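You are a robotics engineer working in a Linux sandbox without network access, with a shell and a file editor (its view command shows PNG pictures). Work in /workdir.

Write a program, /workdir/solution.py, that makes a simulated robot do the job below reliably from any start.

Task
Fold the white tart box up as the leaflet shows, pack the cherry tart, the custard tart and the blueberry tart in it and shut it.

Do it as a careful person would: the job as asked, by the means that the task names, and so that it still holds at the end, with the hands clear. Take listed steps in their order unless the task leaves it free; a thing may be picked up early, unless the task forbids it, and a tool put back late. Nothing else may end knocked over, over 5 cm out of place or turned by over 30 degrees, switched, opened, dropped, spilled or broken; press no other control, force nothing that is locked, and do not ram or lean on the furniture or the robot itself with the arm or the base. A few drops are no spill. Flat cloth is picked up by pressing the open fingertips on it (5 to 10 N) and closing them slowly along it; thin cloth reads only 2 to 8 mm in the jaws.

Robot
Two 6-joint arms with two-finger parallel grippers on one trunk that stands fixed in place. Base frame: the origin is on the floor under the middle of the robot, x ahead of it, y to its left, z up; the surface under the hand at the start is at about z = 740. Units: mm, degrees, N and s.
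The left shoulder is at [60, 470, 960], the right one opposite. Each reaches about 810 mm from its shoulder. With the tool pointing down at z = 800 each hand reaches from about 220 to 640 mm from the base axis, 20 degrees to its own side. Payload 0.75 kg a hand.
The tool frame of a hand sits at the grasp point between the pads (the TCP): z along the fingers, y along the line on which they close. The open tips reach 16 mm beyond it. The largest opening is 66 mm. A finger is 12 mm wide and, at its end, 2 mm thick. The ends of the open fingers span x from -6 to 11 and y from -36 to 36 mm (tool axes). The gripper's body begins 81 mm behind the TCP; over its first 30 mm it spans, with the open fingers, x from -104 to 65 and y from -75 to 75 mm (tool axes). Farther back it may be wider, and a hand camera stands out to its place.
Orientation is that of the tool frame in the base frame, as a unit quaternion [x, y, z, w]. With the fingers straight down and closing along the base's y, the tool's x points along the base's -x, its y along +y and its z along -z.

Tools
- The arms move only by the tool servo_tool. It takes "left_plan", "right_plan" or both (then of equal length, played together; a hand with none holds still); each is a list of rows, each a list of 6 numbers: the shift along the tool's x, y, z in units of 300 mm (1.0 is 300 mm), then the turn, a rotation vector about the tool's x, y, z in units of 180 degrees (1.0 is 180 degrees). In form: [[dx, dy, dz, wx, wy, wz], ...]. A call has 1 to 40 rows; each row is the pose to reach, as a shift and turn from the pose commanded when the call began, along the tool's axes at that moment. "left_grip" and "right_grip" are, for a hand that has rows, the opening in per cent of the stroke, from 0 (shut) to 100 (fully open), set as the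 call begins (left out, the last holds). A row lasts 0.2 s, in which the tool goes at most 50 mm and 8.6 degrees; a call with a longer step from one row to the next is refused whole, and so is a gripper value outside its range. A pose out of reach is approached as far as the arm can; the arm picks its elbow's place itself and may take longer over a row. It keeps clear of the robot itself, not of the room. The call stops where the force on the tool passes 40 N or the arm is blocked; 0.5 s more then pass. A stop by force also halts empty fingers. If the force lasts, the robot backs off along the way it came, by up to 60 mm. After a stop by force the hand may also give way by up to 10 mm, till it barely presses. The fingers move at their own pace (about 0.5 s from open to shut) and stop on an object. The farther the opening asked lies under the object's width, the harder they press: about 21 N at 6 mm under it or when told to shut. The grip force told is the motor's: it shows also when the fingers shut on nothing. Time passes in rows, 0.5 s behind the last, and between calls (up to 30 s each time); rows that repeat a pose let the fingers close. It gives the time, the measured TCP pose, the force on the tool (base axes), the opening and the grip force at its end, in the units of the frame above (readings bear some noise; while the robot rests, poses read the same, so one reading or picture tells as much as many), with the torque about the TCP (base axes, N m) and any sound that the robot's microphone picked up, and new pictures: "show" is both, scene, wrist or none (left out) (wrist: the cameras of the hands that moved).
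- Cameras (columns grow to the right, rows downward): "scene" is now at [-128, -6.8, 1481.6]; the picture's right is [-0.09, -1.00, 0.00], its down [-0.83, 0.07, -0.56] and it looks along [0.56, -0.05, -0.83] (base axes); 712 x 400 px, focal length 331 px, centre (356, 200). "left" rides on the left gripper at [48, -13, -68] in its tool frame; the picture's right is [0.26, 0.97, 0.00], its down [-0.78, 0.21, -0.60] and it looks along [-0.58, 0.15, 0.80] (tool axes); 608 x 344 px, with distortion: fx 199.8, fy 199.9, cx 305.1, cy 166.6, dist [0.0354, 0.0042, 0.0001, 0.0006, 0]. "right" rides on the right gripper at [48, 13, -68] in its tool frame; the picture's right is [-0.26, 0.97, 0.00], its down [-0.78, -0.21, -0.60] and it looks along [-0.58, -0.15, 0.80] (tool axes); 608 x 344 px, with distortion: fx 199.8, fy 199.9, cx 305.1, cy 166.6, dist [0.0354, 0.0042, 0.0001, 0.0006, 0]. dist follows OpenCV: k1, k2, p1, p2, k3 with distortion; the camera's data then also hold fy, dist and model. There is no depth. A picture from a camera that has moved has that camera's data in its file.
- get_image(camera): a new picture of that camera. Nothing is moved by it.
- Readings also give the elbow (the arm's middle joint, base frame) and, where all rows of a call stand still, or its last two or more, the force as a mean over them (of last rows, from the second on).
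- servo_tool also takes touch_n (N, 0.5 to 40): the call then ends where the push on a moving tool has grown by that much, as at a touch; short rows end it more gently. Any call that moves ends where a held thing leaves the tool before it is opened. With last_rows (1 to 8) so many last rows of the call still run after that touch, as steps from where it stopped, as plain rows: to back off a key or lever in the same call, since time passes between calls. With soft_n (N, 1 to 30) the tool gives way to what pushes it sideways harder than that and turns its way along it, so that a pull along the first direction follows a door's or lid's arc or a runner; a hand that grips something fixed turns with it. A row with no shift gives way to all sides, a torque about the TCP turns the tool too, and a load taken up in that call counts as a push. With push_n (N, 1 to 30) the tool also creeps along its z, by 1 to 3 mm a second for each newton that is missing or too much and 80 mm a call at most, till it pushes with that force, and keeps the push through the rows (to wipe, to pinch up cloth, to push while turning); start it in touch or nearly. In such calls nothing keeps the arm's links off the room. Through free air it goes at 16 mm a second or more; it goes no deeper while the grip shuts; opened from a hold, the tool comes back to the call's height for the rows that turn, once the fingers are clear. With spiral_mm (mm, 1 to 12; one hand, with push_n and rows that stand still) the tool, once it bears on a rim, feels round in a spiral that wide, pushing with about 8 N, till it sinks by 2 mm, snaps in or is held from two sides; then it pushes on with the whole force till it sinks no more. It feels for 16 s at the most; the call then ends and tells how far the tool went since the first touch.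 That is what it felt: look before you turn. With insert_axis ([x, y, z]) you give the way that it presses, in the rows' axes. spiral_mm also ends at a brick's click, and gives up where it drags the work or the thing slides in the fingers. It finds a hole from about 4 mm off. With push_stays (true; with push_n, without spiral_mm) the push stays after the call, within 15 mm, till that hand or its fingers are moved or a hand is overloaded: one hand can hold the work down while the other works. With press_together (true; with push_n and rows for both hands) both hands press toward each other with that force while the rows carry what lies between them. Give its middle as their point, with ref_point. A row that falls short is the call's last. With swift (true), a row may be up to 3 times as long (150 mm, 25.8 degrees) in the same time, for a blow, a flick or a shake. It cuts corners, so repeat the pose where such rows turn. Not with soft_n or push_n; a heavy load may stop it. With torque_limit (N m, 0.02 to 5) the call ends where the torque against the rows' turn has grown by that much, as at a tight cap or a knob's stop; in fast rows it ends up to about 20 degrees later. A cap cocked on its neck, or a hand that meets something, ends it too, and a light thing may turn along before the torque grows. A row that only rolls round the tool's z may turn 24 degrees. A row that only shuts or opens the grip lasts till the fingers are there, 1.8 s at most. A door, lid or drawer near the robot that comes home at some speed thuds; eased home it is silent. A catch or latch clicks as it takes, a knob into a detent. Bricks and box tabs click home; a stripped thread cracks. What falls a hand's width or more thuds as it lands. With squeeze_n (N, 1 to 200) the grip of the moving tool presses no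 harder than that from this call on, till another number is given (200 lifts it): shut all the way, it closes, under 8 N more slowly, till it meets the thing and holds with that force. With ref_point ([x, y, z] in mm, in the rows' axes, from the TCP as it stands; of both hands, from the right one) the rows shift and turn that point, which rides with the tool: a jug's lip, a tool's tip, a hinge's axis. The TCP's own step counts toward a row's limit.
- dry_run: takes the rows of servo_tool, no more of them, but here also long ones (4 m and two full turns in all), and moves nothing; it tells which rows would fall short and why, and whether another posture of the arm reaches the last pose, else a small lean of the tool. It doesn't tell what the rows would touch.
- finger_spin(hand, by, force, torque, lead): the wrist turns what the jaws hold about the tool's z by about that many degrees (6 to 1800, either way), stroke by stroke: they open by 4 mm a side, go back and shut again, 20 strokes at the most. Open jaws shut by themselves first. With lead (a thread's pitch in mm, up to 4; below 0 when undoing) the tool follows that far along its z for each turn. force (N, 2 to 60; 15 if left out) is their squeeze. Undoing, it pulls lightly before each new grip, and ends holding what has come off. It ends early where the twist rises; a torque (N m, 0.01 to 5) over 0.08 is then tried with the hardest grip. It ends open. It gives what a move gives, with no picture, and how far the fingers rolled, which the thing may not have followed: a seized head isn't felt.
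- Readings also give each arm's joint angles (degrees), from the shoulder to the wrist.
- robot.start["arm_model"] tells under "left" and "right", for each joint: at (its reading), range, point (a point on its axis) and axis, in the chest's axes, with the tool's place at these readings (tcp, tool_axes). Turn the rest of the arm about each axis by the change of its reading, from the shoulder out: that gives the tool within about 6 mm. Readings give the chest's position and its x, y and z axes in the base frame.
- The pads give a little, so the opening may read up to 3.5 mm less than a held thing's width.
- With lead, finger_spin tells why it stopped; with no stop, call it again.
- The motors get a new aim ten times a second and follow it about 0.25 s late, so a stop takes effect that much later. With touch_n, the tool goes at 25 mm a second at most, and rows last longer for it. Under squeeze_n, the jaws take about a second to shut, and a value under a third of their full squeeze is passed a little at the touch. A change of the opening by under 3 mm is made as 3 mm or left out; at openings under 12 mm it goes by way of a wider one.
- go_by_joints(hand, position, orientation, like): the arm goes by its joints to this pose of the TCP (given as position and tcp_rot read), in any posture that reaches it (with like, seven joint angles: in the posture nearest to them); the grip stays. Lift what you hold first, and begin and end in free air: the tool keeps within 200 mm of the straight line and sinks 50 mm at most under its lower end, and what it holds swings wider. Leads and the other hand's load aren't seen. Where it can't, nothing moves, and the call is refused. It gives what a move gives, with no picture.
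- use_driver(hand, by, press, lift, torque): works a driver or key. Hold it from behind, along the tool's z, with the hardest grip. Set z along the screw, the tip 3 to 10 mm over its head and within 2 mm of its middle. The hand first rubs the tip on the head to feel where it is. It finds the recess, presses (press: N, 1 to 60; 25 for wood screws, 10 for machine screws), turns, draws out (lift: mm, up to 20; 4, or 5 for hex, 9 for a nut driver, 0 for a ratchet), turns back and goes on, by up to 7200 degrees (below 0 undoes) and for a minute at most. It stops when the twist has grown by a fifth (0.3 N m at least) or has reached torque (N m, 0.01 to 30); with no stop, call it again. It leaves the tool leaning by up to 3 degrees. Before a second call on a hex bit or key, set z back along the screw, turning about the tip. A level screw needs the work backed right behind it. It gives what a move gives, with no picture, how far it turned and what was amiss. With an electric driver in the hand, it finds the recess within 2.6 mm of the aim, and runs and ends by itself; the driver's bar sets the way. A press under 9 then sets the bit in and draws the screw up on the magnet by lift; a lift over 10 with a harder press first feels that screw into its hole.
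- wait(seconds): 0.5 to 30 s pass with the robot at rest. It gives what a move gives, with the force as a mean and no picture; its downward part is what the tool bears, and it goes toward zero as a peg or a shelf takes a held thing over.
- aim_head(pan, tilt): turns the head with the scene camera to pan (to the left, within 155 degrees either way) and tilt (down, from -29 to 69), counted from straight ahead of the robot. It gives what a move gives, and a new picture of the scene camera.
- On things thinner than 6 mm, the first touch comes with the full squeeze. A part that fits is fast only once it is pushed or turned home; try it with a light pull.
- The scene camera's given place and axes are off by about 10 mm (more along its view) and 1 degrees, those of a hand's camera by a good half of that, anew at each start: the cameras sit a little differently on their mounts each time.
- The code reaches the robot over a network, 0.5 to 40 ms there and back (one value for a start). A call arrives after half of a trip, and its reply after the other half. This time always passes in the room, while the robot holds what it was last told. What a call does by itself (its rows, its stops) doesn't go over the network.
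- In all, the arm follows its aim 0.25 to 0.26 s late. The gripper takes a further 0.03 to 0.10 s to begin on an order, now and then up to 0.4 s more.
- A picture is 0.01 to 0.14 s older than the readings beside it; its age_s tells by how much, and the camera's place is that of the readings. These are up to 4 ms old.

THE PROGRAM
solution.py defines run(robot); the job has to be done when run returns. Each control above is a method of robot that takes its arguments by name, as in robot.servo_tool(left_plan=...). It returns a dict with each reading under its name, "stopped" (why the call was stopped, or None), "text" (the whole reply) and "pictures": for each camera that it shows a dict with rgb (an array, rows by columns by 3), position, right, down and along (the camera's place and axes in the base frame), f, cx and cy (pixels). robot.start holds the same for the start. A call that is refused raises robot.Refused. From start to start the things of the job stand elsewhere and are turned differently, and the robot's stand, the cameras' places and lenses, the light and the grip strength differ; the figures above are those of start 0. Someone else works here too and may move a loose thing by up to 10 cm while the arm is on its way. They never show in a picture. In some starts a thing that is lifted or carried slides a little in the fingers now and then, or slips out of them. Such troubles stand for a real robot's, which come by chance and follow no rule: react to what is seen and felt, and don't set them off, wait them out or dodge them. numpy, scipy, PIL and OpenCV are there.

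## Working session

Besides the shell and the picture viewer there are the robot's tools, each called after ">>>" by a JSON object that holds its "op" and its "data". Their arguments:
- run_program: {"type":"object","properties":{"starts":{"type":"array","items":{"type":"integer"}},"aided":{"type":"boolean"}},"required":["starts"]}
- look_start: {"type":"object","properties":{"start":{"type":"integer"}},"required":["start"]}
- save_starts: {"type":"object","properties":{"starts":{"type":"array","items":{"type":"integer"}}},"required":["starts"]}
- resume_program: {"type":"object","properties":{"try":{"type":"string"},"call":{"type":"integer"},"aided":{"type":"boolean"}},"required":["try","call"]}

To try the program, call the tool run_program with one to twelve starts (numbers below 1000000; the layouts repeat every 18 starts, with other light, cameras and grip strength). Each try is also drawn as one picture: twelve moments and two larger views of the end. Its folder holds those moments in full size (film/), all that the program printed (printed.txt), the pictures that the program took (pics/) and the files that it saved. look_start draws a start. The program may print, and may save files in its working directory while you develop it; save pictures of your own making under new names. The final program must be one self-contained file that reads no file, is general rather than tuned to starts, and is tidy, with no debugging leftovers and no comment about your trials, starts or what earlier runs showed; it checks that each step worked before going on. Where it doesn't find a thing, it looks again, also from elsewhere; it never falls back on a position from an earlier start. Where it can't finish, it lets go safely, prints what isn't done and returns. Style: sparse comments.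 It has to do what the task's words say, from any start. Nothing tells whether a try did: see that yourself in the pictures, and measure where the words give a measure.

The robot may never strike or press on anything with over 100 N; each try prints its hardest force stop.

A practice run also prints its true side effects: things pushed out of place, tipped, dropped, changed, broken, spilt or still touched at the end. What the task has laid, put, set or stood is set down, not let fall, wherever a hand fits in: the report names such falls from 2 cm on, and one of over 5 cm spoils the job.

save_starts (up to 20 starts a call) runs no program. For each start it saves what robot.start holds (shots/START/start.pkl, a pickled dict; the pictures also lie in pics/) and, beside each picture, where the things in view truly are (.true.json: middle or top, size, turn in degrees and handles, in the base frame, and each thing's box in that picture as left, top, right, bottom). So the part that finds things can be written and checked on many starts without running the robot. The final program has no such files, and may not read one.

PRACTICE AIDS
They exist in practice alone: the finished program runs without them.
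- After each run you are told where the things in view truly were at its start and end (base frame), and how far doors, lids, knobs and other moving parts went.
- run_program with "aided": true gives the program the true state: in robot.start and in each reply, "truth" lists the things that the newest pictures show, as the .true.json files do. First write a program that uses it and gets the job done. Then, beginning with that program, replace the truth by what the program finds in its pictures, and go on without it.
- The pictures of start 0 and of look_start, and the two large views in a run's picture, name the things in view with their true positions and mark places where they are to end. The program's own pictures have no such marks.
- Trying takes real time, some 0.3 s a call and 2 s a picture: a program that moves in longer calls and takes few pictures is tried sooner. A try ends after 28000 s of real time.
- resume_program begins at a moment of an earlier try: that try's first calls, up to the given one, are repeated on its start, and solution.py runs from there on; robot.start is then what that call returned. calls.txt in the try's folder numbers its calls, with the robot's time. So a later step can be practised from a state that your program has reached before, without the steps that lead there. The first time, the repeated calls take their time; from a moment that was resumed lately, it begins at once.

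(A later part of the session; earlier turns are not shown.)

```bash
cd /workdir && cat src/b_box.py src/d_plan.py
```

```text
# ---------------------------------------------------------------- the box

# Blank frame: origin under the middle of the base, x to the front wall, y to the far side.
CARD = 3.


def mirrored(half):
    half = np.array(half, float)
    return np.vstack([half, half[::-1] * [1, -1]])


def make_panels():
    """name: (parent, crease frame with y outward, outline on the flat blank)"""
    def crease(x, y, outward):
        return pose(rz(outward - 90), [x, y, CARD / 2])

    panels = {
        'base': (None, None, mirrored([(89.1, 84), (-89, 84)])),
        'front': ('base', crease(89.1, 0, 0), mirrored([(142.3, 85.2), (89.1, 85.2)])),
        'top': ('front', crease(142.3, 0, 0), mirrored([(149, 81.3), (142.3, 81.3)])),
        'inner': ('top', crease(149, 0, 0),
                  mirrored([(200, 27), (203, 30), (203, 61), (200, 64), (200, 78.6), (149, 81.3)])),
        'back': ('base', crease(-89, 0, 180), mirrored([(-89, 84), (-142, 84)])),
        'lid': ('back', crease(-142, 0, 180), mirrored([(-142, 79.4), (-310.4, 79.4)])),
        'flap': ('lid', crease(-310.4, 0, 180), mirrored([(-310.4, 75), (-356, 63.5)]))}
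    side = np.array([(86.3, 84), (86.3, 137.2), (-86.3, 137.2), (-86.3, 84)])
    ear = np.array([(85.7, 87), (145.7, 87), (145.7, 125.3), (125.5, 135.1), (85.7, 135.1)])
    wing = np.array([(-148.5, 79.4), (-150, 87), (-158, 99.5), (-174, 112), (-197.5, 124.7), (-286.5, 124.7),
                     (-304, 79.4)])
    for name, s in (('near', -1), ('far', 1)):
        panels[name + ' side'] = ('base', crease(0, 84 * s, 90 * s), (side * [1, s])[::s])
        panels[name + ' wing'] = ('lid', crease(-242, 79.4 * s, 90 * s), (wing * [1, s])[::s])
        for end, e in (('front', 1), ('back', -1)):
            panels['%s %s ear' % (name, end)] = (name + ' side', crease(85.7 * e, 111 * s, 90 - 90 * e),
                                                 (ear * [e, s])[::e * s])
    return panels


PANELS = make_panels()
CREASES = list(PANELS)[1:]


def length_of(name):
    _, crease, outline = PANELS[name]
    return tf(inv(crease), np.c_[outline, np.zeros(len(outline))])[:, 1].max()


def along_outline(outline, spacing):
    return np.vstack([np.linspace(a, b, int(norm(b - a) / spacing) + 1, endpoint=False)
                      for a, b in zip(outline, np.roll(outline, -1, 0))])


RIMS = {name: along_outline(np.c_[p[2], np.full(len(p[2]), CARD / 2)], 12) for name, p in PANELS.items()}


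class Box:
    def __init__(self, base, angle=()):
        self.base = base
        self.angle = dict.fromkeys(CREASES, 0.)
        self.angle.update(angle)

    def slack(self):
        """By how much each crease may have moved by itself."""
        return np.array([.01 if abs(a) < 1 else 2. for a in self.angle.values()])

    def frames(self):
        """For each panel, the pose that takes it from the flat blank to the room."""
        out = {'base': self.base}
        for name in CREASES:
            parent, crease, _ = PANELS[name]
            out[name] = out[parent] @ crease @ pose(rx(self.angle[name])) @ inv(crease)
        return out

    def crease(self, name):
        return self.frames()[PANELS[name][0]] @ PANELS[name][1]

    def corners(self):
        return [tf(F, np.c_[PANELS[name][2], np.full(len(PANELS[name][2]), CARD / 2)])
                for name, F in self.frames().items()]

    def standing(self, but=()):
        """Points on the rims of the panels that stand off the table."""
        P = np.vstack([tf(F, RIMS[name]) for name, F in self.frames().items() if name not in but] + [[0, 0, 1e4]])
        return P[P[:, 2] > TABLE + 8]


# ---------------------------------------------------------------- moving about

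OPEN = 66.
PARK = {hand: place(DOWN, [300, -440 * SIGN[hand], 950]) for hand in SIGN}


class Planner(Mover):
    def __init__(self, robot):
        super().__init__(robot)
        self.box = self.room = None
        self.tarts = {}
        self.touching = ()

    def ease(self, hand, path, width):
        """How much room the tightest pose of a path leaves; under 0 it is too tight."""
        joints = [ik(hand, T) for T in path]
        if any(q is None for q in joints) or abs(np.diff(joints + joints[-1:], axis=0)).max() > 150:
            return -999
        limit = min(min((q - Q_MIN).min(), (Q_MAX - q).min(), q[4] - 8, q[2] - 20) for q in joints)
        other = self.arm[OTHER[hand]]
        own, theirs = hand_blocks(hand, width), hand_blocks(other.hand, other.width)
        points, their_points = block_points(own), tf(other.goal, block_points(theirs))
        their_arm, things = forearm(other.hand, other.goal), self.things()
        room = [4 * (limit - 7) if limit > 1 else limit - 100]
        for T in path:
            back, there = inv(T), tf(T, points)
            room += [block_gap(own, tf(back, their_points)) - 30, block_gap(own, tf(back, their_arm)) - 65,
                     block_gap(theirs, tf(inv(other.goal), there)) - 30, block_gap(DECK, there) - 25,
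                     block_gap(theirs, tf(inv(other.goal), forearm(hand, T))) - 65,
                     tf(T, block_points(own[:4]))[:, 2].min() - TABLE - 5,
                     2 * (block_gap(own, tf(back, things)) - 8), self.room.gap(there) - 20 if self.room else 0]
        return min(room)

    def things(self):
        """Points on what stands about and is not to be touched."""
        points = [[[0, 0, 1e4]]] + [TART_RIM + [*centre, TABLE] for kind, centre in self.tarts.items()
                                    if kind not in self.touching]
        return np.vstack(points + ([self.box.standing(self.touching)] if self.box else []))

    def best(self, choices, rate):
        """The first choice with room enough, else the roomiest, and its room."""
        found = None, -np.inf
        for choice in choices:
            room = rate(choice)
            if room > found[1]:
                found = choice, room
            if room >= 0:
                break
        return found

    def choose(self, hand, choices, path, width):
        choice, room = self.best(choices, lambda choice: self.ease(hand, path(choice), width))
        if room < -27:
            raise Failed('the %s hand finds no room for its work' % hand)
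        return choice

    def swing(self, hand, T, **options):
        """Go to T through free air, by way of the hand's own side or from higher up if need be."""
        start = self.arm[hand].goal
        home = tf(PARK[hand], TIP)

        def leg(A, B):
            a, b = ik(hand, A), ik(hand, B)
            if a is None or b is None:
                return [B]
            n = int(max(abs(b - a).max() / 7, apart(A, B)[0] / 40)) + 1
            return [place(fk(hand, q)[:3, :3], p) for q, p in
                    zip(np.linspace(a, b, n + 1)[1:], np.linspace(tf(A, TIP), tf(B, TIP), n + 1)[1:])]

        def drawn_back(A, share, up):
            p, q = tf(A, TIP), ik(hand, A)
            p = p + (home - p) * share + [0, 0, up]
            turn = deg(np.arctan2(*(p - shoulder(hand))[1::-1])) - SIGN[hand] * q[0]
            return place(rz(turn) @ A[:3, :3], p)

        if ik(hand, T) is None:
            raise Failed('a pose is out of reach')
        routes = [[]] + [[drawn_back(start, s, up), drawn_back(T, s, up)]
                         for s, up in ((.25, 20), (0, 70), (.5, 30), (1, 0), (.3, 130))]
        paths = [sum((leg(A, B) for A, B in zip([start] + route, route + [T])), []) for route in routes]
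        touching, self.touching = self.touching, ()
        path = self.choose(hand, paths, lambda path: path[1:-1:2] or path, OPEN)
        self.touching = touching
        self.go(hand, *path, step=45, turn=8, **options)

    def park(self, hand):
        if apart(self.arm[hand].goal, PARK[hand])[0] > 5:
            self.rise(hand, 100)
            self.swing(hand, PARK[hand], grip=OPEN, squeeze_n=200)

    def hover(self, hand, T, height=100, **options):
        self.rise(hand, height)
        self.swing(hand, shift(0, 0, TABLE + height - tf(T, TIP)[2]) @ T, **options)


# ---------------------------------------------------------------- looking

class Moved(Failed):
    pass


class Looker(Planner):
    def __init__(self, robot):
        super().__init__(robot)
        self.calibration = Calibration(self.arm, robot.start)

    def view(self, name, slack=None):
        picture = self.robot.get_image(camera=name)['pictures'][name]
        camera = self.calibration.camera(name, self.calibration.joints(name, picture))
        return View(picture, camera, slack or ((.5, .04) if name == 'scene' else (.5, .15)))

    def find_blank(self):
        for pan in (0, 25, -25):
            self.robot.aim_head(pan=pan, tilt=56)
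            view, box = self.view('scene', (10, 1)), Box(flat_pose(420, 80, 0))
            box.base = search(box, view, 400, range(0, 360, 5))
            if fit(box, [view], np.r_[30, 30, 10, box.slack()], (8, 6, 4, 3, 2, 2))[1] > .5:
                self.box, self.room = box, Room(view, box)
                return
        raise Failed('the flat box is not found')

    def sight(self, name):
        """Add a picture of the box to the calibration, if the box is plain in it."""
        view, box = self.view(name, (15, 3)), Box(self.box.base, self.box.angle)
        view.camera = box.base @ inv(search(box, view, 70, range(-12, 13, 3))) @ view.camera
        told, share = fit(box, [view], np.r_[[.001] * 3, box.slack()], (16, 12, 8, 4, 3, 2, 2)[2 * (name == 'scene'):])
        if share > .5:
            self.calibration.add(name, view, box, told)
        return view

    def viewpoints(self, hand, count):
        """Poses that show the box to a hand's camera from postures as unlike as can be."""
        leans = [(0, 0)] + [(lean, way) for lean in (22, 42) for way in range(0, 360, 60)]
        poses = [place(rz(way) @ ry(lean) @ rz(spin - way) @ DOWN, target, [-20, 0, distance])
                 for target in tf(self.box.base, [[70, 0, 0], [-50, 0, 0], [-170, 0, 0]]) if target[0] > 290
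                 for lean, way in leans for spin in range(0, 360, 45) for distance in (140, 240)]
        poses = [T for T in poses if joint_margin(hand, T) > 10 and (abs(ik(hand, T)[3:] - [0, 75, 0]) < [70, 50, 140]).all()]
        postures = np.array([ik(hand, T) * [2, 2, 2, 1.5, 2, 1] for T in poses])
        chosen, unlike = [], norm(postures - postures.mean(0), axis=1) + 500
        while len(chosen) < count and unlike.max() > 0:
            i = unlike.argmax()
            unlike[i] = 0
            if self.ease(hand, [shift(0, 0, -30) @ poses[i]], OPEN) >= 0:
                chosen.append(poses[i])
                unlike = np.minimum(unlike, norm(postures - postures[i], axis=1))
        return sorted(chosen, key=lambda T: ik(hand, T)[5])

    def survey(self, count):
        """Calibrate both arms and the head on the box where it lies."""
        calibration = self.calibration
        for hand in SIGN:
            self.park(hand)
        for hand in SIGN:
            for _ in range(3):
                before = len(calibration.sights)
                calibration.places.append([*self.box.base[:2, 3], yaw_of(self.box.base)])
                self.sight('scene')
                for T in self.viewpoints(hand, count):
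                    self.swing(hand, T, grip=OPEN)
                    self.sight(hand)
                self.park(hand)
                start = self.box.base
                self.look()
                if apart(start, self.box.base, (0, 0, 0))[0] < 15 and len(calibration.sights) > before + 3:
                    break
                del calibration.sights[before:], calibration.places[-1]
            else:
                raise Failed('the %s camera does not make out the box' % hand)
            calibration.solve()
            self.box.base = flat_pose(*calibration.places[-1])
        for hand in SIGN:
            self.arm[hand].goal = self.arm[hand].pose
        self.room = Room(self.view('scene'), self.box)

    def follow(self, views, creases):
        box, cameras = Box(self.box.base, self.box.angle), [view.camera for view in views]
        fit(box, views, np.r_[10, 10, 3, box.slack() / 20], (5, 3))
        for name, (low, high) in creases.items():
            scan(box, views, name, np.arange(low, high + 1, 4.))
        slack = np.where([name in creases for name in CREASES], 5, box.slack())
        share = fit(box, views, np.r_[10, 10, 3, slack], (3, 2, 2))[1]
        for view, camera in zip(views, cameras):
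            view.camera = camera
        return box, share

    def look(self, creases={}):
        """Bring the model of the box up to date; the given creases may be anywhere in their ranges."""
        for attempt in range(3):
            near = [hand for hand, arm in self.arm.items() if apart(arm.goal, PARK[hand])[0] > 30 and not arm.press]
            views = [self.view(name) for name in ['scene'] + near]
            box, share = self.follow(views, creases)
            if share < .55:
                start, self.box.base = self.box.base, search(self.box, views[0], 150, range(-40, 41, 4))
                box, share = max((box, share), self.follow(views, creases), key=lambda found: found[1])
                self.box.base = start
            if share > .4:
                self.box.base, self.box.angle = box.base, box.angle
                return views
            self.look_elsewhere(attempt)
        raise Failed('the box is lost from sight')

    def look_elsewhere(self, attempt):
        for hand, arm in self.arm.items():
            if not arm.press:
                self.park(hand)
        if attempt and not self.arm['right'].press:
            self.swing('right', self.viewpoints('right', 1)[0])

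    def approach(self, hand, T, height=100, **options):
        """Hover over a pose at the box, and make sure that the box is still there."""
        start = self.box.base
        self.hover(hand, T, height, **options)
        self.look()
        if apart(start, self.box.base, tf(inv(start), T[:3, 3]))[0] > 3:
            raise Moved('the box has moved')

    def find_tarts(self):
        for attempt in range(4):
            found = {}
            for name in ['scene'] + ['right'] * (attempt > 1):
                for _, centre, colour in find_tarts(self.view(name), Grid((500, 0), 540, 2.5)):
                    if self.room.support(centre) > -15 and self.room.gap([*centre, TABLE]) > 0:
                        found.setdefault(kind_of(colour), centre)
            self.tarts.update(found)
            if len(found) == len(TARTS):
                return
            self.look_elsewhere(attempt)
        raise Failed('the %s tart is not found' % ' and the '.join(set(TARTS) - set(found)))
```

```bash
cd /workdir && cat old/d_job_v1.py
```

```text
# ---------------------------------------------------------------- the job

OPEN = 66.
PARK = {'left': place(DOWN, [330, 400, 930]), 'right': place(DOWN, [330, -400, 930])}


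def fingertip(side, width=OPEN):
    return TIP + [0, side * width / 2, 0]


class Stance:
    """Poses of a hand that rolls about its inner fingertip, which stands just behind a crease."""

    def __init__(self, box, name, along, flip, lean, inset):
        self.box, self.name, self.flip = box, name, flip
        self.foot = np.array([along, -inset, 0.])
        self.R = ry(lean) @ DOWN @ rz(90 - 90 * flip)
        self.floor = CARD

    def frame(self):
        return self.box.crease(self.name) @ shift(0, 0, -CARD / 2)

    def at(self, width):
        return fingertip(-self.flip, width)

    def pose(self, roll, width, height=CARD):
        return self.frame() @ place(rx(roll) @ self.R, self.foot + [0, 0, height + self.floor - CARD], self.at(width))

    def roll_of(self, T):
        return deg(np.arcsin(self.flip * T[2, 1]))

    def settle_on(self, T, width):
        """Take the place where the fingertip has come to stand; gives the hand's roll there."""
        p = tf(inv(self.frame()) @ T, self.at(width))
        self.foot[:2], self.floor = p[:2], p[2]
        return self.roll_of(T)


class Job(Mover):
    def __init__(self, robot):
        super().__init__(robot)
        self.box = None
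        self.touching = ()

    def ease(self, hand, path, width):
        """How much room the tightest pose of a path leaves; under 0 it is too tight."""
        joints = [ik(hand, T) for T in path]
        if any(q is None for q in joints) or abs(np.diff(joints + joints[-1:], axis=0)).max() > 150:
            return -999
        limit = min(min((q - Q_MIN).min(), (Q_MAX - q).min(), q[4] - 8) for q in joints)
        other = self.arm[OTHER[hand]]
        own, theirs = hand_blocks(hand, width), hand_blocks(other.hand, other.width)
        points, their_points = block_points(own), tf(other.goal, block_points(theirs))
        their_arm, card = forearm(other.hand, other.goal), self.box.standing(self.touching)
        room = [4 * (limit - 7) if limit > 1 else limit - 100]
        for T in path:
            back, there = inv(T), tf(T, points)
            room += [block_gap(own, tf(back, their_points)) - 30, block_gap(own, tf(back, their_arm)) - 65,
                     block_gap(theirs, tf(inv(other.goal), there)) - 30, block_gap(DECK, there) - 25,
                     block_gap(theirs, tf(inv(other.goal), forearm(hand, T))) - 65,
                     tf(T, block_points(own[:4]))[:, 2].min() - TABLE - 5,
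                     2 * (block_gap(own, tf(back, card)) - 8)]
        return min(room)

    def choose(self, hand, choices, width):
        """The index of the first choice (a list of poses) with room enough, else of the roomiest."""
        rooms = []
        for path in choices:
            rooms.append(self.ease(hand, path, width))
            if rooms[-1] >= 0:
                break
        if max(rooms) < -27:
            raise Failed('the %s hand finds no room for its work' % hand)
        return int(np.argmax(rooms))

    def swing(self, hand, T, **options):
        """Go to T through free air, by way of the hand's own side or from higher up if need be."""
        start = self.arm[hand].goal
        home = tf(PARK[hand], TIP)

        def leg(A, B):
            a, b = ik(hand, A), ik(hand, B)
            if a is None or b is None:
                return [B]
            n = int(max(abs(b - a).max() / 7, apart(A, B)[0] / 40)) + 1
            return [place(fk(hand, q)[:3, :3], p) for q, p in
                    zip(np.linspace(a, b, n + 1)[1:], np.linspace(tf(A, TIP), tf(B, TIP), n + 1)[1:])]

        def drawn_back(A, share, up):
            p, q = tf(A, TIP), ik(hand, A)
            p = p + (home - p) * share + [0, 0, up]
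            turn = deg(np.arctan2(*(p - shoulder(hand))[1::-1])) - SIGN[hand] * q[0]
            return place(rz(turn) @ A[:3, :3], p)

        if ik(hand, T) is None:
            raise Failed('a pose is out of reach')
        routes = [[]] + [[drawn_back(start, s, up), drawn_back(T, s, up)]
                         for s, up in ((.25, 20), (0, 70), (.5, 30), (1, 0), (.3, 130))]
        paths = [sum((leg(A, B) for A, B in zip([start] + route, route + [T])), []) for route in routes]
        touching, self.touching = self.touching, ()
        path = paths[self.choose(hand, [p[1:-1:2] or p for p in paths], OPEN)]
        self.touching = touching
        self.go(hand, *path, step=45, turn=8, **options)

    def park(self, hand):
        self.rise(hand, 100)
        self.swing(hand, PARK[hand])

    def hover(self, hand, T, height=100, **options):
        self.rise(hand, height)
        self.swing(hand, shift(0, 0, TABLE + height - tf(T, TIP)[2]) @ T, **options)

    def hold(self, hand, x, slant, z=CARD, width=0, force=15):
        """Pin the box to the table with the fingertips, the hand leaning away along the blank."""
        away = SIGN[hand]
        T = self.box.base @ place(ry(away * slant) @ DOWN @ rz(180 * (away < 0)), [x, 0, z + 2])
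        self.hover(hand, T, grip=width, squeeze_n=200)
        self.go(hand, shift(0, 0, 5) @ T)
        self.settle(hand, 1.5)
        self.go(hand, T, press=force, rows=4)

    def let_go(self, hand):
        arm = self.arm[hand]
        self.go(hand, shift(0, 0, 4) @ arm.goal, press=0, rows=3)
        self.go(hand, arm.goal @ shift(0, 0, -60))
        self.park(hand)

    def stance(self, hand, name, spots, inset, rolls):
        """How the hand stands at a crease, its closing line across it and one fingertip `inset` behind it:
        where along it, which finger is the outer one, and how far it leans along it for the sake of reach."""
        options = [Stance(self.box, name, along, flip, lean, inset)
                   for lean in (0, 6, -6, 12, -12) for along in spots for flip in (1, -1)]
        choices = [[s.pose(0, OPEN, 90)] + [s.pose(roll, width) for roll, width in rolls] for s in options]
        return options[self.choose(hand, choices, OPEN)]

    def stand(self, hand, stance, roll, width, force):
        """Set the open fingers down astride a crease."""
        self.hover(hand, stance.pose(roll, width), 90, grip=width, squeeze_n=200)
        self.look()
        self.go(hand, stance.pose(roll, width, 30), stance.pose(roll, width, 8), step=10)
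        self.settle(hand)
        self.go(hand, stance.pose(roll, width, 3.5), press=force, rows=4, at=stance.at(width * .6))

    def roll_to(self, hand, stance, roll, width, brace=0, press=20, **options):
        """Roll about the pressed inner fingertip; brace takes part of the jaws' pull off that fingertip."""
        self.go(hand, stance.pose(roll, width), press=press, at=stance.at(width),
                push=-brace * stance.frame()[:2, 1], turn=4, rows=2, **options)

    def drop_edge(self, hand, stance):
        arm = self.arm[hand]
        roll = stance.settle_on(arm.pose, arm.width)
        widths = np.linspace(arm.width, OPEN, 2 + int((OPEN - arm.width) / 9))[1:]
        self.roll_to(hand, stance, roll, arm.width, press=12)
        for roll, width in [(roll, w) for w in widths] + [(3, OPEN)]:
            self.roll_to(hand, stance, roll, width, press=10, grip=width)
        self.go(hand, stance.pose(3, OPEN, 10), press=0, rows=2)
        self.go(hand, stance.pose(0, OPEN, 80))

    def lift_edge(self, hand, name, spots, reach, angle, squeeze):
        """Raise a panel off the table: one fingertip pins the card behind the crease, the other presses on the
        panel's edge from outside and lifts it as the hand rolls."""
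        arm, inset = self.arm[hand], min(11, 62 - reach)
        width = reach + inset + 4
        self.touching = (name, 'inner')
        stance = self.stance(hand, name, spots, inset, [(-4, OPEN), (angle / 2, 60), (angle, 60)])
        self.stand(hand, stance, -4, width, 14)
        level = stance.settle_on(arm.pose, arm.width)
        heights = lambda: tf(arm.pose, [fingertip(stance.flip, arm.width), stance.at(arm.width)])[:, 2]
        ground, inner = heights()
        # Shift the load to the inner fingertip until the outer one barely touches the table.
        for level in level + np.arange(1, 8) * .45:
            self.roll_to(hand, stance, level, width)
            before, (outer, inner) = inner, heights()
            ground = min(ground, outer)
            if outer > ground + .3 and inner > before - .25:
                break
        stance.settle_on(arm.pose, arm.width)
        self.roll_to(hand, stance, level, width - 4, 2, grip=reach - 10, squeeze_n=squeeze, hold=2)
        for roll in (level + .8, angle * .35, angle * .7, angle):
            if arm.width > reach - 6:
                self.roll_to(hand, stance, roll, arm.width - (roll > 5) * 2, 4)
        self.take(self.robot.wait(seconds=3))
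        self.trace(hand, stance, 'rolled')
        self.drop_edge(hand, stance)

    def fold_over(self, hand, name, spots, angle, seconds):
        """Fold a raised panel: one fingertip pins the card behind the crease, the other closes on the panel and
        stands it up, and the hand rolls over with it."""
        arm, reach = self.arm[hand], length_of(name)
        last, edge = min(angle - 93, 48), reach * cos(self.box.angle[name])
        inset = min(max(12 * (angle < 130), (reach * sin(angle - 90 - last) + CARD) / cos(last)), OPEN - 6 - edge)
        self.touching = (name,)
        stance = self.stance(hand, name, spots, inset, [(0, OPEN), (last / 2, 30), (last, 12)])
        self.stand(hand, stance, -1, OPEN, 16)
        stance.settle_on(arm.pose, arm.width)
        roll, stuck = -1.5, False
        for _ in range(14):
            if arm.width < inset * cos(roll) + 17:
                break
            if stuck and roll >= last:
                return self.drop_edge(hand, stance)
            roll, aim = min(roll + 17 * stuck, last), arm.width - 7
            self.roll_to(hand, stance, roll, aim + 3 * stuck, 2, grip=aim, squeeze_n=12)
            stuck = arm.width > aim + 3.5 and arm.grip_force > 7
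        self.roll_to(hand, stance, last, arm.width)
        if arm.width > 24:
            self.roll_to(hand, stance, last, arm.width / 2 + 4, grip=arm.width / 2 + 4)
        if angle < 130:
            self.roll_to(hand, stance, last, inset * cos(last), grip=inset * cos(last), hold=3)
        else:
            self.roll_to(hand, stance, last, 3 + inset / 5, grip=0, squeeze_n=200 if 'side' in name else 14, hold=3)
        if seconds:
            self.take(self.robot.wait(seconds=seconds))
        self.trace(hand, stance, 'held')
        self.roll_to(hand, stance, last, arm.width, press=9)
        for roll, width in ((last, arm.width + 9), (last / 2, inset + 14), (0, inset + 22)):
            self.roll_to(hand, stance, roll, width, press=9, grip=width)
        self.go(hand, stance.pose(0, width, 10), press=0, rows=2)
        self.go(hand, stance.pose(0, width + 16, 24), stance.pose(0, width + 16, 80), grip=width + 16)

    def slide(self, goal):
        """Take the box by its far side and slide it to a pose."""
        hand, start = 'left', self.box.base
        self.touching = ('far side',)
        grasps = [place(ry(lean) @ DOWN @ rz(spin), [x, 85, 26])
                  for lean in (0, -10, 10, -20, -30) for x in (-30, -60, 0) for spin in (0, 180)]
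        grasp = grasps[self.choose(hand, [[blend(start @ g, goal @ g, t) for t in (0, .3, .7, 1)] for g in grasps], 40)]
        self.hover(hand, start @ grasp, 90, grip=40, squeeze_n=200)
        self.go(hand, start @ grasp)
        self.settle(hand, 1.5)
        self.go(hand, start @ grasp, grip=0, squeeze_n=16, hold=4, free=False)
        lifted = shift(0, 0, 1.5)
        self.go(hand, *[lifted @ blend(start, goal, t, at=(0, 0, 0)) @ grasp for t in np.linspace(0, 1, 9)[1:]], step=15, turn=4)
        self.settle(hand, 2)
        self.go(hand, goal @ grasp, grip=30, hold=2, free=False)
        self.rise(hand, 90)

    def fold_ear(self, hand, name, angle, seconds):
        """Take an ear by its faces and twist it round its upright crease."""
        box, side = self.box, PANELS[name][0]
        E, now = box.crease(name), box.angle[name]
        up = np.sign(E[2, 0])
        upright = box.crease(side) @ pose(rx(90)) @ inv(PANELS[side][1]) @ PANELS[name][1]
        grasps = [place(rz(-up * slant) @ ry(-90 * up) @ rz(spin), [up * 11, 40 - slant / 8, 0])
                  for slant in (10, 20, 0, 30, -10, -20) for spin in (90, -90)]

        def held(grasp, a):
            return blend(E, upright, min(1, abs(a - now) / 30)) @ pose(rx(a)) @ grasp

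        self.touching = (name, side)
        grasp = grasps[self.choose(hand, [[shift(0, 0, 55) @ held(g, now)] +
                                          [held(g, a) for a in np.linspace(now, angle, 7)] for g in grasps], 20)]
        self.hover(hand, held(grasp, now), 90, grip=36, squeeze_n=200)
        self.go(hand, held(grasp, now), step=15)
        self.settle(hand, 1.5)
        self.go(hand, held(grasp, now), grip=0, squeeze_n=18, hold=4, free=False)
        self.peek('gripped')
        self.go(hand, *[held(grasp, a) for a in np.linspace(now, angle, 20)[1:]], free=False)
        self.peek(name)
        self.take(self.robot.wait(seconds=seconds))
        self.go(hand, *[held(grasp, a) for a in np.linspace(angle, 88, 8)[1:]], free=False)
        self.go(hand, held(grasp, 88), grip=24, hold=2, free=False)
        self.rise(hand, 90)

    def lock_front(self):
        """Curl the front wall up, the inner wall over and down, and squeeze its tabs home."""
        hand = 'right'

        def at(x, z, slant, width, finger, turn):
            side = finger * (-1 if turn == 90 else 1)
            return self.box.base @ place(ry(slant) @ DOWN @ rz(turn), [x, 0, z], fingertip(side, width))

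        self.touching = ('front', 'top', 'inner')
        turn = (90, -90)[self.choose(hand, [[at(215, 4, 45, 0, 1, t), at(91, 41, 0, 40, -1, t)] for t in (90, -90)], 40)]
        lead = lambda x, z, slant, width=0: at(x, z, slant, width, 1, turn)
        trail = lambda x, z, slant, width: at(x, z, slant, width, -1, turn)
        self.hover(hand, lead(216, 3.5, 45), grip=0, squeeze_n=200)
        self.go(hand, lead(216, 3.5, 45), step=15)
        self.settle(hand)
        self.go(hand, lead(191, 3.5, 45), step=6, free=False)
        self.go(hand, lead(187, 17, 45), lead(182, 30, 45), lead(171, 47, 45), step=6, free=False)
        self.go(hand, lead(150, 65, 45), lead(120, 75, 45), lead(108, 75, 45), step=6, free=False)
        self.peek('raised')
        self.go(hand, lead(108, 75, 45, 28), grip=28, rows=2, free=False)
        for x, z in ((86, 72), (76, 70), (70, 64), (67, 56), (78, 56), (78, 50)):
            self.go(hand, lead(x, z, 45, 28), step=5, free=False)
        self.go(hand, trail(95, 33, 22, 38), grip=38, turn=4, free=False)
        self.peek('20')
        for x, z, width in ((94, 25, 42), (93, 15, 35), (92, 8, 30), (92, 2, 30), (92, 3, 23), (92, 3, 16), (92, 4, 10)):
            self.go(hand, trail(x, z, 0, width), grip=width, turn=4, rows=3, free=False, squeeze_n=200)
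            self.peek('w%d' % width)
        self.go(hand, trail(91, 5, 0, 9), grip=0, rows=3, hold=3, free=False)
        self.peek('shut')
        self.go(hand, trail(95, 6, 0, 20), grip=20, rows=3, free=False)
        self.peek('open')
        self.go(hand, trail(95, 90, 0, 20), free=False)

    def press_down(self, hand, x, z, force):
        """Press on the box with both open fingertips."""
        choices = [self.box.base @ place(ry(slant) @ DOWN @ rz(spin), [x, 0, z])
                   for slant in (0, 10, 20) for spin in (0, 180)]
        T = choices[self.choose(hand, [[shift(0, 0, 40) @ T, T] for T in choices], 50)]
        self.hover(hand, T, z + 35, grip=50, squeeze_n=200)
        self.go(hand, shift(0, 0, 9) @ T)
        self.settle(hand)
        self.go(hand, T, press=force, rows=5, hold=3)
        self.peek('pressed')
        self.go(hand, shift(0, 0, 6) @ T, press=0, rows=2)
        self.rise(hand, z + 45)

    def lift_lid(self, angle):
        """Take a wing by its faces and swing the lid up about the back wall's crease."""
        hand, box = 'left', self.box
        hinge, now = box.crease('back'), box.angle['back']
        self.touching = ('far wing', 'near wing', 'lid', 'back')

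        def held(side, spin, lean, slip, a):
            turn = lambda a: hinge @ pose(rx(a)) @ inv(hinge) @ box.base
            p = tf(turn(a), [-204, 78 * side, 26])
            return place(turn(a - slip * a / angle)[:3, :3] @ ry(-lean) @ DOWN @ rz(spin), p)

        options = [(side, 180, lean, slip) for lean, slip in ((35, 0), (35, 12), (25, 20)) for side in (1, -1)]
        way = options[self.choose(hand, [[held(*o, a) for a in np.linspace(now, angle, 4)] for o in options], 30)]
        self.hover(hand, held(*way, now), 90, grip=30, squeeze_n=200)
        self.go(hand, held(*way, now), step=15)
        self.settle(hand, 1.5)
        self.go(hand, held(*way, now), grip=0, squeeze_n=14, hold=3)
        self.peek('gripped')
        for part in np.linspace(now, angle, 13)[1:].reshape(3, -1):
            self.go(hand, *[held(*way, a) for a in part], free=False)
            self.peek('up')
        self.take(self.robot.wait(seconds=3))
        self.go(hand, *[held(*way, a) for a in np.linspace(angle, 27, 6)[1:]], free=False)
        self.go(hand, held(*way, 27), grip=26, hold=2, free=False)
        self.go(hand, self.arm[hand].goal @ shift(0, 0, -50))
        self.rise(hand, 150)

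    def behind(self, x, z, tilt, width=OPEN):
        """The left hand from behind the box, its jaws one above the other and the upper fingertip at x, z."""
        return self.box.base @ place(ry(-tilt) @ DOWN @ rz(-90), [x, 0, z], fingertip(-1, width))

    def under_lid(self, radius, angle, tilt, width=OPEN):
        """The same with the fingertip under the lid, which is in line with the back wall."""
        x, z = -89 - radius * cos(angle) - 3 * sin(angle), 1.5 + radius * sin(angle) - 3 * cos(angle)
        return self.behind(x, z, tilt, width)

    def raise_back(self):
        hand, under, now = 'left', self.under_lid, self.box.angle['back']
        self.touching = ('lid', 'flap', 'back')
        self.hover(hand, under(255, now - 5, 60, 0), 150, grip=0, squeeze_n=200)
        self.go(hand, under(255, now - 5, 60, 0))
        self.settle(hand, 2)
        self.go(hand, under(203, now - 5, 60, 0), under(203, 30, 60, 0), under(203, 45, 65, 0), step=12)
        self.peek('45')
        self.go(hand, under(195, 60, 70), grip=OPEN, step=12)
        self.peek('60')
        self.go(hand, under(100, 66, 70), step=12)
        self.peek('in')
        self.go(hand, under(92, 80, 70), under(92, 95, 70), step=6)
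        self.peek('up')
        self.take(self.robot.wait(seconds=4))
        self.go(hand, *[under(100, a, 72) for a in (80, 65, 55)], under(135, 42, 75), step=10)

    def put_tart(self, centre, spot):
        hand = 'right'
        self.touching = ()
        toward = deg(np.arctan2(*(shoulder(hand)[:2] - centre)[::-1]))
        grasps = [place(ry(slant) @ DOWN @ rz(spin), [0, 0, 5]) for slant in (8, 16, 0, 24) for spin in (180, 0)]
        target = self.box.base @ shift(*spot, CARD)
        ways = [(flat_pose(*centre, toward + turn), g) for turn in (0, -50, 50) for g in grasps]
        start, grasp = ways[self.choose(hand, [[shift(0, 0, up) @ A @ g for A, up in
                                                ((S, 0), (S, 85), (target, 85), (target, 0))] for S, g in ways], 60)]
        T = start @ grasp
        self.hover(hand, T, 70, grip=OPEN, squeeze_n=200)
        self.go(hand, shift(0, 0, 24) @ T)
        self.settle(hand)
        self.go(hand, T, step=8)
        self.go(hand, T, grip=0, squeeze_n=3, hold=8)
        goal = target @ grasp
        self.hover(hand, goal, 90)
        self.go(hand, shift(0, 0, 26) @ goal)
        self.settle(hand)
        self.go(hand, goal, step=8)
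        self.go(hand, goal, grip=63, squeeze_n=200, hold=2)
        self.rise(hand, 90)

    def on_lid(self, radius, elevation):
        """The left hand astride the lid's crease: one fingertip on the lid, the other behind the back wall."""
        x = -89 + radius * cos(elevation) - 1.5 * sin(elevation)
        z = 54.5 + radius * sin(elevation) + 1.5 * cos(elevation)
        return self.behind(x, z, min(70, deg(np.arccos((x + 91) / OPEN))))

    def shut(self):
        def front(x, z, slant):
            return self.box.base @ place(ry(slant) @ DOWN @ rz(180), [x, 0, z], TIP - [4.5, 0, 0])

        under = self.under_lid
        self.touching = CREASES
        self.hover('right', front(80, 70, 45), grip=40, squeeze_n=200)
        self.look('over')
        self.go('right', front(80, 70, 45))
        self.settle('right')
        self.go('right', front(80, 63, 45), press=14, rows=4)
        self.go('left', under(135, 42, 75), under(100, 55, 72), under(92, 70, 70), under(92, 90, 70), step=8)
        self.look('upright')
        self.go('left', *[self.on_lid(*p) for p in ((38, 75), (40, 60), (44, 45), (50, 33))], step=3)
        aim = 33

        def tilt_lid(want, tries=3):
            nonlocal aim
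            for _ in range(tries):
                self.look('lid', lid=90 - want)
                error = want - (180 - self.box.angle['back'] - self.box.angle['lid'])
                if abs(error) < 2:
                    break
                aim += np.clip(error, -10, 6) * .85
                self.go('left', self.on_lid(50, aim), step=2, free=False)

        tilt_lid(28)
        self.go('right', front(80, 66, 45), press=0, rows=2)
        self.go('right', front(115, 68, 45), front(115, 66, 23), step=10)
        tilt_lid(19)
        self.go('right', front(108, 64, 23))
        self.settle('right')
        for x, z in ((95, 63), (84, 61), (75, 60)):
            self.go('right', front(x, z, 23), step=4)
            self.peek('x%d' % x)
        self.insist('right', limit=8)
        self.peek('insisted')
        tilt_lid(9, 4)
        self.go('right', front(105, 62, 23), front(115, 120, 20), step=10)
        self.look('away')
        self.go('right', front(55, 110, 20), front(55, 85, 20), step=10)
        self.go('right', front(55, 59, 20), press=8, rows=5, hold=3)
        self.peek('pressed')
        self.go('left', self.arm['left'].goal @ shift(0, 0, -70), step=10)
        self.go('right', front(55, 66, 20), press=0, rows=2)
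        self.rise('right', 130)
```

```bash
cd /workdir && cat src/c_see.py
```

```text
# ---------------------------------------------------------------- pictures

def told_pose(picture):
    u, _, vt = np.linalg.svd(np.c_[picture['right'], picture['down'], picture['along']])
    return pose(u @ vt, picture['position'])


def nudge(x):
    return pose(rotv(x[3:]), x[:3])


def disc(radius):
    return cv2.getStructuringElement(cv2.MORPH_ELLIPSE, (2 * radius + 1,) * 2)


class View:
    """A picture and the pose of its camera, which is known within `slack` (mm, degrees)."""

    def __init__(self, picture, camera, slack):
        self.lens, self.camera, self.slack = picture, camera, np.repeat(slack, 3)
        rgb = cv2.GaussianBlur(np.float32(picture['rgb']), (0, 0), .6)
        total = rgb.sum(2) + 10
        tint, green = (rgb[..., 2] - rgb[..., 0]) / total, rgb[..., 1] / total - 1 / 3
        pale = (abs(tint + .025) < .07) & (abs(green) < .025)
        level = np.percentile(np.append(total[pale], 500), 93)
        self.rgb = rgb / np.median(np.vstack([rgb[pale & (total > .85 * level)], [level / 3] * 3]), 0)
        light = self.rgb.mean(2)
        self.tint = (self.rgb[..., 2] - self.rgb[..., 0]) / (3 * light + .05)
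        self.table = (self.tint > .07) & (light > .2)
        dark = np.uint8((light < .42) & ~self.table)
        size = 1 if picture['f'] > 220 else 3
        self.hidden = cv2.dilate(cv2.morphologyEx(dark, cv2.MORPH_OPEN, disc(size)), disc(2)) > 0
        self.card = (light > .42) & (abs(self.tint) < .06)

    def project(self, P):
        Q, lens = tf(inv(self.camera), P), self.lens
        x, y = np.moveaxis(Q[..., :2] / np.maximum(Q[..., 2:], 1), -1, 0)
        k1, k2, p1, p2, k3 = lens.get('dist', np.zeros(5))
        r2 = np.minimum(x * x + y * y, 9)
        d = 1 + r2 * (k1 + r2 * (k2 + r2 * k3))
        x, y = x * d + 2 * p1 * x * y + p2 * (r2 + 2 * x * x), y * d + p1 * (r2 + 2 * y * y) + 2 * p2 * x * y
        return np.stack([lens['f'] * x + lens['cx'], lens.get('fy', lens['f']) * y + lens['cy']], -1) - .5

    def sample(self, image, u, outside=0):
        return map_coordinates(np.float32(image), [u[..., 1], u[..., 0]], order=1, cval=outside)

    def overhead(self, image, grid, z=CARD):
        """An image redrawn as seen from above, for things at height z."""
        u = np.float32(self.project(np.dstack([grid.points, np.full(grid.shape, TABLE + z)])))
        return cv2.remap(np.float32(image), u[..., 0], u[..., 1], cv2.INTER_LINEAR)


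class Grid:
    """Square cells on the table."""

    def __init__(self, centre, half, cell):
        steps = np.arange(-int(half / cell), int(half / cell) + 1) * cell
        self.points = np.stack(np.meshgrid(steps, steps), -1) + np.asarray(centre, float)[:2]
        self.shape, self.cell = self.points.shape[:2], cell

    def index(self, P):
        return (np.asarray(P)[..., :2] - self.points[0, 0]) / self.cell

    def paint(self, polygons):
        mask = np.zeros(self.shape, np.uint8)
        for P in polygons:
            cv2.fillPoly(mask, [np.int32(self.index(P) * 16)], 1, shift=4)
        return mask

    def distance(self, mask):
        """How far each cell lies outside a mask; negative inside."""
        outside, inside = (cv2.distanceTransform(np.uint8(m), cv2.DIST_L2, 5) for m in (mask == 0, mask > 0))
        return np.clip(outside - inside, -999, 999) * self.cell

    def read(self, field, P):
        i = self.index(np.reshape(P, (-1, np.shape(P)[-1])))
        return map_coordinates(field, [i[:, 1], i[:, 0]], order=1, mode='nearest')


# ---------------------------------------------------------------- seeing the box

def make_marks():
    """Points along all panel rims: panel, place, outward direction, and whether the rim is a cut edge."""
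    marks = []
    for i, (name, (_, _, outline)) in enumerate(PANELS.items()):
        creases = [c for n, (parent, c, _) in PANELS.items() if c is not None and name in (n, parent)]
        for a, b in zip(outline, np.roll(outline, -1, 0)):
            out = unit([a[1] - b[1], b[0] - a[0], 0]) * -np.sign(cv2.contourArea(np.float32(outline), True))
            cut = not any(abs(tf(inv(c), [[*a, 0], [*b, 0]])[:, 1]).max() < 1 for c in creases)
            n = int(norm(b - a) / 6)
            marks += [(i, *(a + (b - a) * (k + .5) / n), CARD / 2, *out, cut) for k in range(n)]
    marks = np.array(marks)
    return marks[:, 0].astype(int), marks[:, 1:4], marks[:, 4:7], marks[:, 7] > 0


def make_borders(outline):
    """Lines (a, b, c) round a panel, with a x + b y + c positive outside."""
    hull = cv2.convexHull(np.float32(outline))[:, 0]
    out = np.array([unit(d[::-1] * [1, -1]) for d in np.roll(hull, -1, 0) - hull])
    return np.c_[out, -(out * hull).sum(1)]


def hangs_on(name, crease):
    return name is not None and (name == crease or hangs_on(PANELS[name][0], crease))


MARK_PANEL, MARK_PLACE, MARK_OUT, MARK_CUT = make_marks()
BORDERS = [make_borders(p[2]) for p in PANELS.values()]
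MOVES = np.array([[hangs_on(name, crease) for crease in CREASES] for name in PANELS])


def first_hit(frames, eye, P, own):
    """How far beyond P the rays from the eye first meet a panel other than their own."""
    ray = P - eye
    length, hit = norm(ray, axis=1), np.full(len(P), np.inf)
    for i, (F, border) in enumerate(zip(frames, BORDERS)):
        e, d = tf(inv(F), eye), ray @ F[:3, :3]
        t = (CARD / 2 - e[2]) / (d[:, 2] + 1e-9)
        inside = ((e[:2] + t[:, None] * d[:, :2]) @ border[:, :2].T + border[:, 2]).max(1) < .5
        hit = np.where(inside & (t > 0) & (own != i), np.minimum(hit, (t - 1) * length), hit)
    return hit


class Edges:
    """The rims that a view should show of a box, and how much of an edge there is at offsets across them."""

    def __init__(self, view, box, reach):
        frames, eye = np.array(list(box.frames().values())), view.camera[:3, 3]
        F = frames[MARK_PANEL]
        middle = np.einsum('nij,nj->ni', F[:, :3, :3], MARK_PLACE) + F[:, :3, 3]
        out = np.einsum('nij,nj->ni', F[:, :3, :3], MARK_OUT)
        face = F[:, :3, 2] * np.sign(((eye - middle) * F[:, :3, 2]).sum(1))[:, None] * CARD / 2
        P = middle + face
        u = view.project(P)
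        slope = np.stack([view.project(P + d) - u for d in np.eye(3)], 1)
        along = np.einsum('ni,nij->nj', np.cross(out, face), slope)
        across = along[:, ::-1] * [1, -1] / (norm(along, axis=1, keepdims=True) + 1e-9)
        across *= np.sign(np.einsum('ni,nij,nj->n', out, slope, across))[:, None]
        slope = np.einsum('nij,nj->ni', slope, across)
        scale = norm(slope, axis=1) + 1e-9
        cut = np.maximum(-2 * (face * slope).sum(1), 0) * MARK_CUT
        way = slope / scale[:, None] ** 2
        behind = first_hit(frames, eye, P + way * (cut + 2)[:, None], MARK_PANEL)
        on_card = behind < np.inf
        seen = ((first_hit(frames, eye, P, MARK_PANEL) > -4) & (MARK_CUT | ~on_card) & (behind > 7)
                & (tf(inv(view.camera), P)[:, 2] > 30) & (view.sample(view.hidden, u, 1) < .5))
        self.panel, self.points, self.slope = MARK_PANEL[seen], P[seen], slope[seen]
        self.weight = np.minimum(norm(along, axis=1)[seen], 1) ** .5
        self.offsets = np.arange(-reach, reach + .1, .5)
        u, across, cut, on_card = u[seen, None], across[seen, None], cut[seen, None], on_card[seen, None]

        def at(image, offset, outside=0):
            return view.sample(image, u + across * (self.offsets + offset)[..., None], outside)

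        red = view.rgb[..., 0]
        step = at(red, -1) - at(red, 1)
        line = np.minimum(at(red, -1.5), at(red, cut + 1.5)) - at(red, cut / 2)
        clear = (at(view.hidden, -1, 1) + at(view.hidden, cut + 1, 1) < .5) * (1 - at(view.table, -2.5))
        self.strength = clear * np.where(on_card, np.where(cut > .4, line / .12, abs(step) / .12),
                                         step / .25 * at(view.table, cut + 2.5))
        self.outline = ~on_card[:, 0]
        self.astray = at(view.table, -2.5)[:, len(self.offsets) // 2]
        self.spills = at(view.card, cut + 2.5)[:, len(self.offsets) // 2] * self.outline

    def score(self):
        return self.weight @ (np.clip(self.strength.max(1), 0, 1) - .3 - .7 * self.astray - .4 * self.spills)

    def nearest(self):
        """The offset of the best edge across each rim point, and the weight that it deserves."""
        s, rows = self.strength, np.arange(len(self.points))
        k = (np.minimum(s, 1 + s / 4) * (1 - .4 * (self.offsets / self.offsets[-1]) ** 2))[:, 1:-1].argmax(1) + 1
        before, peak, after = s[rows, k - 1], s[rows, k], s[rows, k + 1]
        offset = self.offsets[k] + np.clip(.25 * (before - after) / np.minimum(before - 2 * peak + after, -1e-6),
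                                           -.5, .5)
        good = (peak > .35) & (np.minimum(before, after) > .4 * peak)
        return offset, good * np.minimum(peak, 1) * self.weight * np.where(self.outline, 1, .6)


def fit(box, views, slack, reaches=(4, 3, 2, 2)):
    """Move the box, its creases and the cameras, each within its slack, until the rims lie on the pictures' edges.
    Gives what the pictures tell about these (an information matrix), and the share of the rims that were found."""
    slack = np.concatenate([slack] + [view.slack for view in views])
    moved, first = np.zeros(len(slack)), 3 + len(CREASES)
    for reach in reaches:
        rows, offsets, weights, expected = [], [], [], 1e-9
        creases = np.array([box.crease(name) for name in CREASES])
        for i, view in enumerate(views):
            edges = Edges(view, box, reach)
            g, P, C = edges.slope, edges.points, view.camera
            J = np.zeros((len(P), len(slack)))
            J[:, :2], J[:, 2] = g[:, :2], rad(np.cross(P - box.base[:3, 3], g)[:, 2])
            turns = np.cross(creases[:, :3, 0], P[:, None] - creases[:, :3, 3])
            J[:, 3:first] = rad((turns * g[:, None]).sum(2)) * MOVES[edges.panel]
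            J[:, first + 6 * i:first + 6 * i + 6] = -np.c_[g @ C[:3, :3], rad(np.cross(P - C[:3, 3], g) @ C[:3, :3])]
            offset, weight = edges.nearest()
            rows.append(J), offsets.append(offset), weights.append(weight)
            expected += (edges.weight * np.where(edges.outline, 1, .6)).sum()
        J, offsets, weights = np.vstack(rows), np.concatenate(offsets), np.concatenate(weights)
        x = np.zeros(len(slack))
        for spread in np.geomspace(reach / 2, max(.6, reach / 6), 5):
            w = weights / (1 + ((offsets - J @ x) / spread) ** 2) / max(1, reach / 4) ** 2
            told = J.T @ (J * w[:, None])
            x = np.linalg.solve(told + np.diag(slack ** -2.), J.T @ (w * offsets) - moved / slack ** 2)
        moved += x
        box.base = shift(x[0], x[1], 0) @ box.base @ pose(rz(x[2]))
        for name, turn in zip(CREASES, x[3:]):
            box.angle[name] += turn
        for view, change in zip(views, x[first:].reshape(-1, 6)):
            view.camera = view.camera @ nudge(change)
    return told, weights @ (abs(offsets - J @ x) < 1) / expected


def scan(box, views, name, angles):
    """Set a crease to the angle that suits the pictures best."""
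    scores = []
    for box.angle[name] in angles:
        scores.append(sum(Edges(view, box, 1 if view.lens['f'] > 220 else 2.5).score() for view in views))
    box.angle[name] = angles[np.argmax(scores)]


def search(box, view, radius, turns):
    """The pose, within a radius and some turns, at which the box's silhouette suits the picture best."""
    cell, eye, start = 4, view.camera[:3, 3], box.base
    near, wide = Grid(start[:3, 3], 440, cell), Grid(start[:3, 3], 440 + radius, cell)
    contrast = view.overhead(1. * view.card - view.table, wide)
    found = []
    for turn in turns:
        box.base = start @ pose(rz(turn))
        shadows = [eye + (P - eye) * (eye[2] - TABLE - CARD) / np.maximum(eye[2] - P[:, 2:], 30)
                   for P in box.corners()]
        distance = near.distance(near.paint(shadows))
        match = cv2.matchTemplate(contrast, np.float32(-np.sign(distance) * (abs(distance) < 22)), cv2.TM_CCORR)
        _, best, _, place_ = cv2.minMaxLoc(match)
        found.append((best, turn, *(np.array(place_) - len(match) // 2) * cell))
    box.base = start
    _, turn, x, y = max(found)
    return shift(x, y, 0) @ start @ pose(rz(turn))


# ---------------------------------------------------------------- seeing the table and the tarts

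TARTS = ('cherry', 'custard', 'blueberry')
TART_RADIUS, TART_TOP = 26.5, 17.5
TART_RIM = np.array([[23 * cos(a), 23 * sin(a), 18] for a in range(0, 360, 30)])


class Room:
    """The table top and what stands on it besides the things of the job."""

    def __init__(self, view, box):
        grid = self.grid = Grid((500, 50), 800, 5)
        seen = lambda image: np.uint8(view.overhead(image, grid, 0) > .5) * (grid.points[..., 0] > 235)
        blank = grid.distance(grid.paint(box.corners()))
        blue = cv2.morphologyEx(seen(view.table), cv2.MORPH_OPEN, disc(3))
        labels = cv2.connectedComponents(np.uint8(blue | (blank < 25)))[1]
        joined = (labels == labels.flat[blank.argmin()]) & (blue > 0)
        top = grid.paint([cv2.convexHull(np.float32(np.vstack([grid.points[joined], box.base[:2, 3]])))[:, 0]])
        other = cv2.morphologyEx(top * (blank > 12) * seen(~view.table & ~view.hidden), cv2.MORPH_CLOSE, disc(1))
        self.edge = -grid.distance(top)
        self.obstacle = grid.distance(cv2.morphologyEx(other, cv2.MORPH_OPEN, disc(8)))

    def support(self, P):
        """How far the outermost of some points is from the table's edge."""
        return self.grid.read(self.edge, P).min()

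    def gap(self, P):
        """How near some points come to the leaflet, which leans back from its foot."""
        height = np.reshape(P, (-1, 3))[:, 2] - TABLE
        return np.maximum(self.grid.read(self.obstacle, P) + .4 * height, height - 280).min()


def find_tarts(view, grid, floor=0):
    """Rings of crust, the clearest first: (how clear, centre, colour of the filling)."""
    warm = np.clip(-view.tint / .2, 0, 1) * (view.rgb[..., 0] > .25)
    warm, rgb = (view.overhead(image, grid, floor + TART_TOP) for image in (warm, view.rgb))
    r = norm(Grid((0, 0), 42, grid.cell).points, axis=2)
    rim, around = (np.clip(1 - abs(r - middle) / 5, 0, 1) for middle in (TART_RADIUS - 3, TART_RADIUS + 6))
    match = cv2.filter2D(warm, -1, rim / rim.sum() - around / around.sum(), borderType=cv2.BORDER_CONSTANT)
    found = []
    for i in np.argwhere((match > .17) & (match == cv2.dilate(match, disc(int(30 / grid.cell))))):
        away = norm(grid.points - grid.points[tuple(i)], axis=2)
        top = np.clip(match - .85 * match[tuple(i)], 0, 1) * (away < 8)
        found.append((match[tuple(i)], np.tensordot(top, grid.points) / top.sum(), np.median(rgb[away < 15], 0)))
    return sorted(found, key=lambda tart: -tart[0])


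def kind_of(colour):
    _, green, blue = colour / colour.sum()
    return 'blueberry' if blue > .31 else 'custard' if green > .31 else 'cherry'


# ---------------------------------------------------------------- calibration

class Calibration:
    """Where the arms and cameras truly are, reckoned from their sights of the box."""
    ARM = np.r_[[2.] * 6, [.3] * 6, [3.5] * 3, [.5] * 3]
    HEAD = np.array([10, 10, 18, 1, 1, 1.])

    def __init__(self, arms, start):
        self.arms, self.head = arms, np.zeros(6)
        self.mounts = {hand: inv(read_pose(start, hand)) @ told_pose(start['pictures'][hand]) for hand in arms}
        self.places, self.sights = [], []

    def joints(self, name, picture):
        return told_pose(picture) if name == 'scene' else ik(name, told_pose(picture) @ inv(self.mounts[name]))

    def camera(self, name, joints):
        if name == 'scene':
            return joints @ nudge(self.head)
        arm = self.arms[name]
        return fk(name, joints + arm.error(joints)) @ self.mounts[name] @ nudge(arm.cal[12:])

    def add(self, name, view, box, told):
        doubt = np.linalg.inv(told + np.diag(np.r_[[1e6] * 3, box.slack() ** -2., [1e-4] * 3, [1e-2] * 3]))[-6:, -6:]
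        doubt += np.diag(np.repeat([.5, .12] if name in self.arms else [.3, .02], 3) ** 2)
        self.sights.append((name, self.joints(name, view.lens), len(self.places) - 1, inv(view.camera) @ box.base,
                            np.linalg.cholesky(np.linalg.inv(doubt)).T))

    def solve(self):
        spread = np.r_[self.ARM, self.ARM, self.HEAD]

        def misses(x):
            self.arms['left'].cal, self.arms['right'].cal, self.head = x[:18], x[18:36], x[36:42]
            self.places = list(x[42:].reshape(-1, 3))
            out = [x[:42] / spread]
            for name, joints, k, seen, weight in self.sights:
                D = seen @ inv(flat_pose(*self.places[k])) @ self.camera(name, joints)
                miss = weight @ np.r_[D[:3, 3], deg(cv2.Rodrigues(D[:3, :3])[0][:, 0])]
                out.append(miss / (1 + miss @ miss / 20) ** .25)
            return np.concatenate(out)

        start = np.concatenate([self.arms['left'].cal, self.arms['right'].cal, self.head, *self.places])
        misses(least_squares(misses, start, method='lm', xtol=1e-5, ftol=1e-4).x)
```

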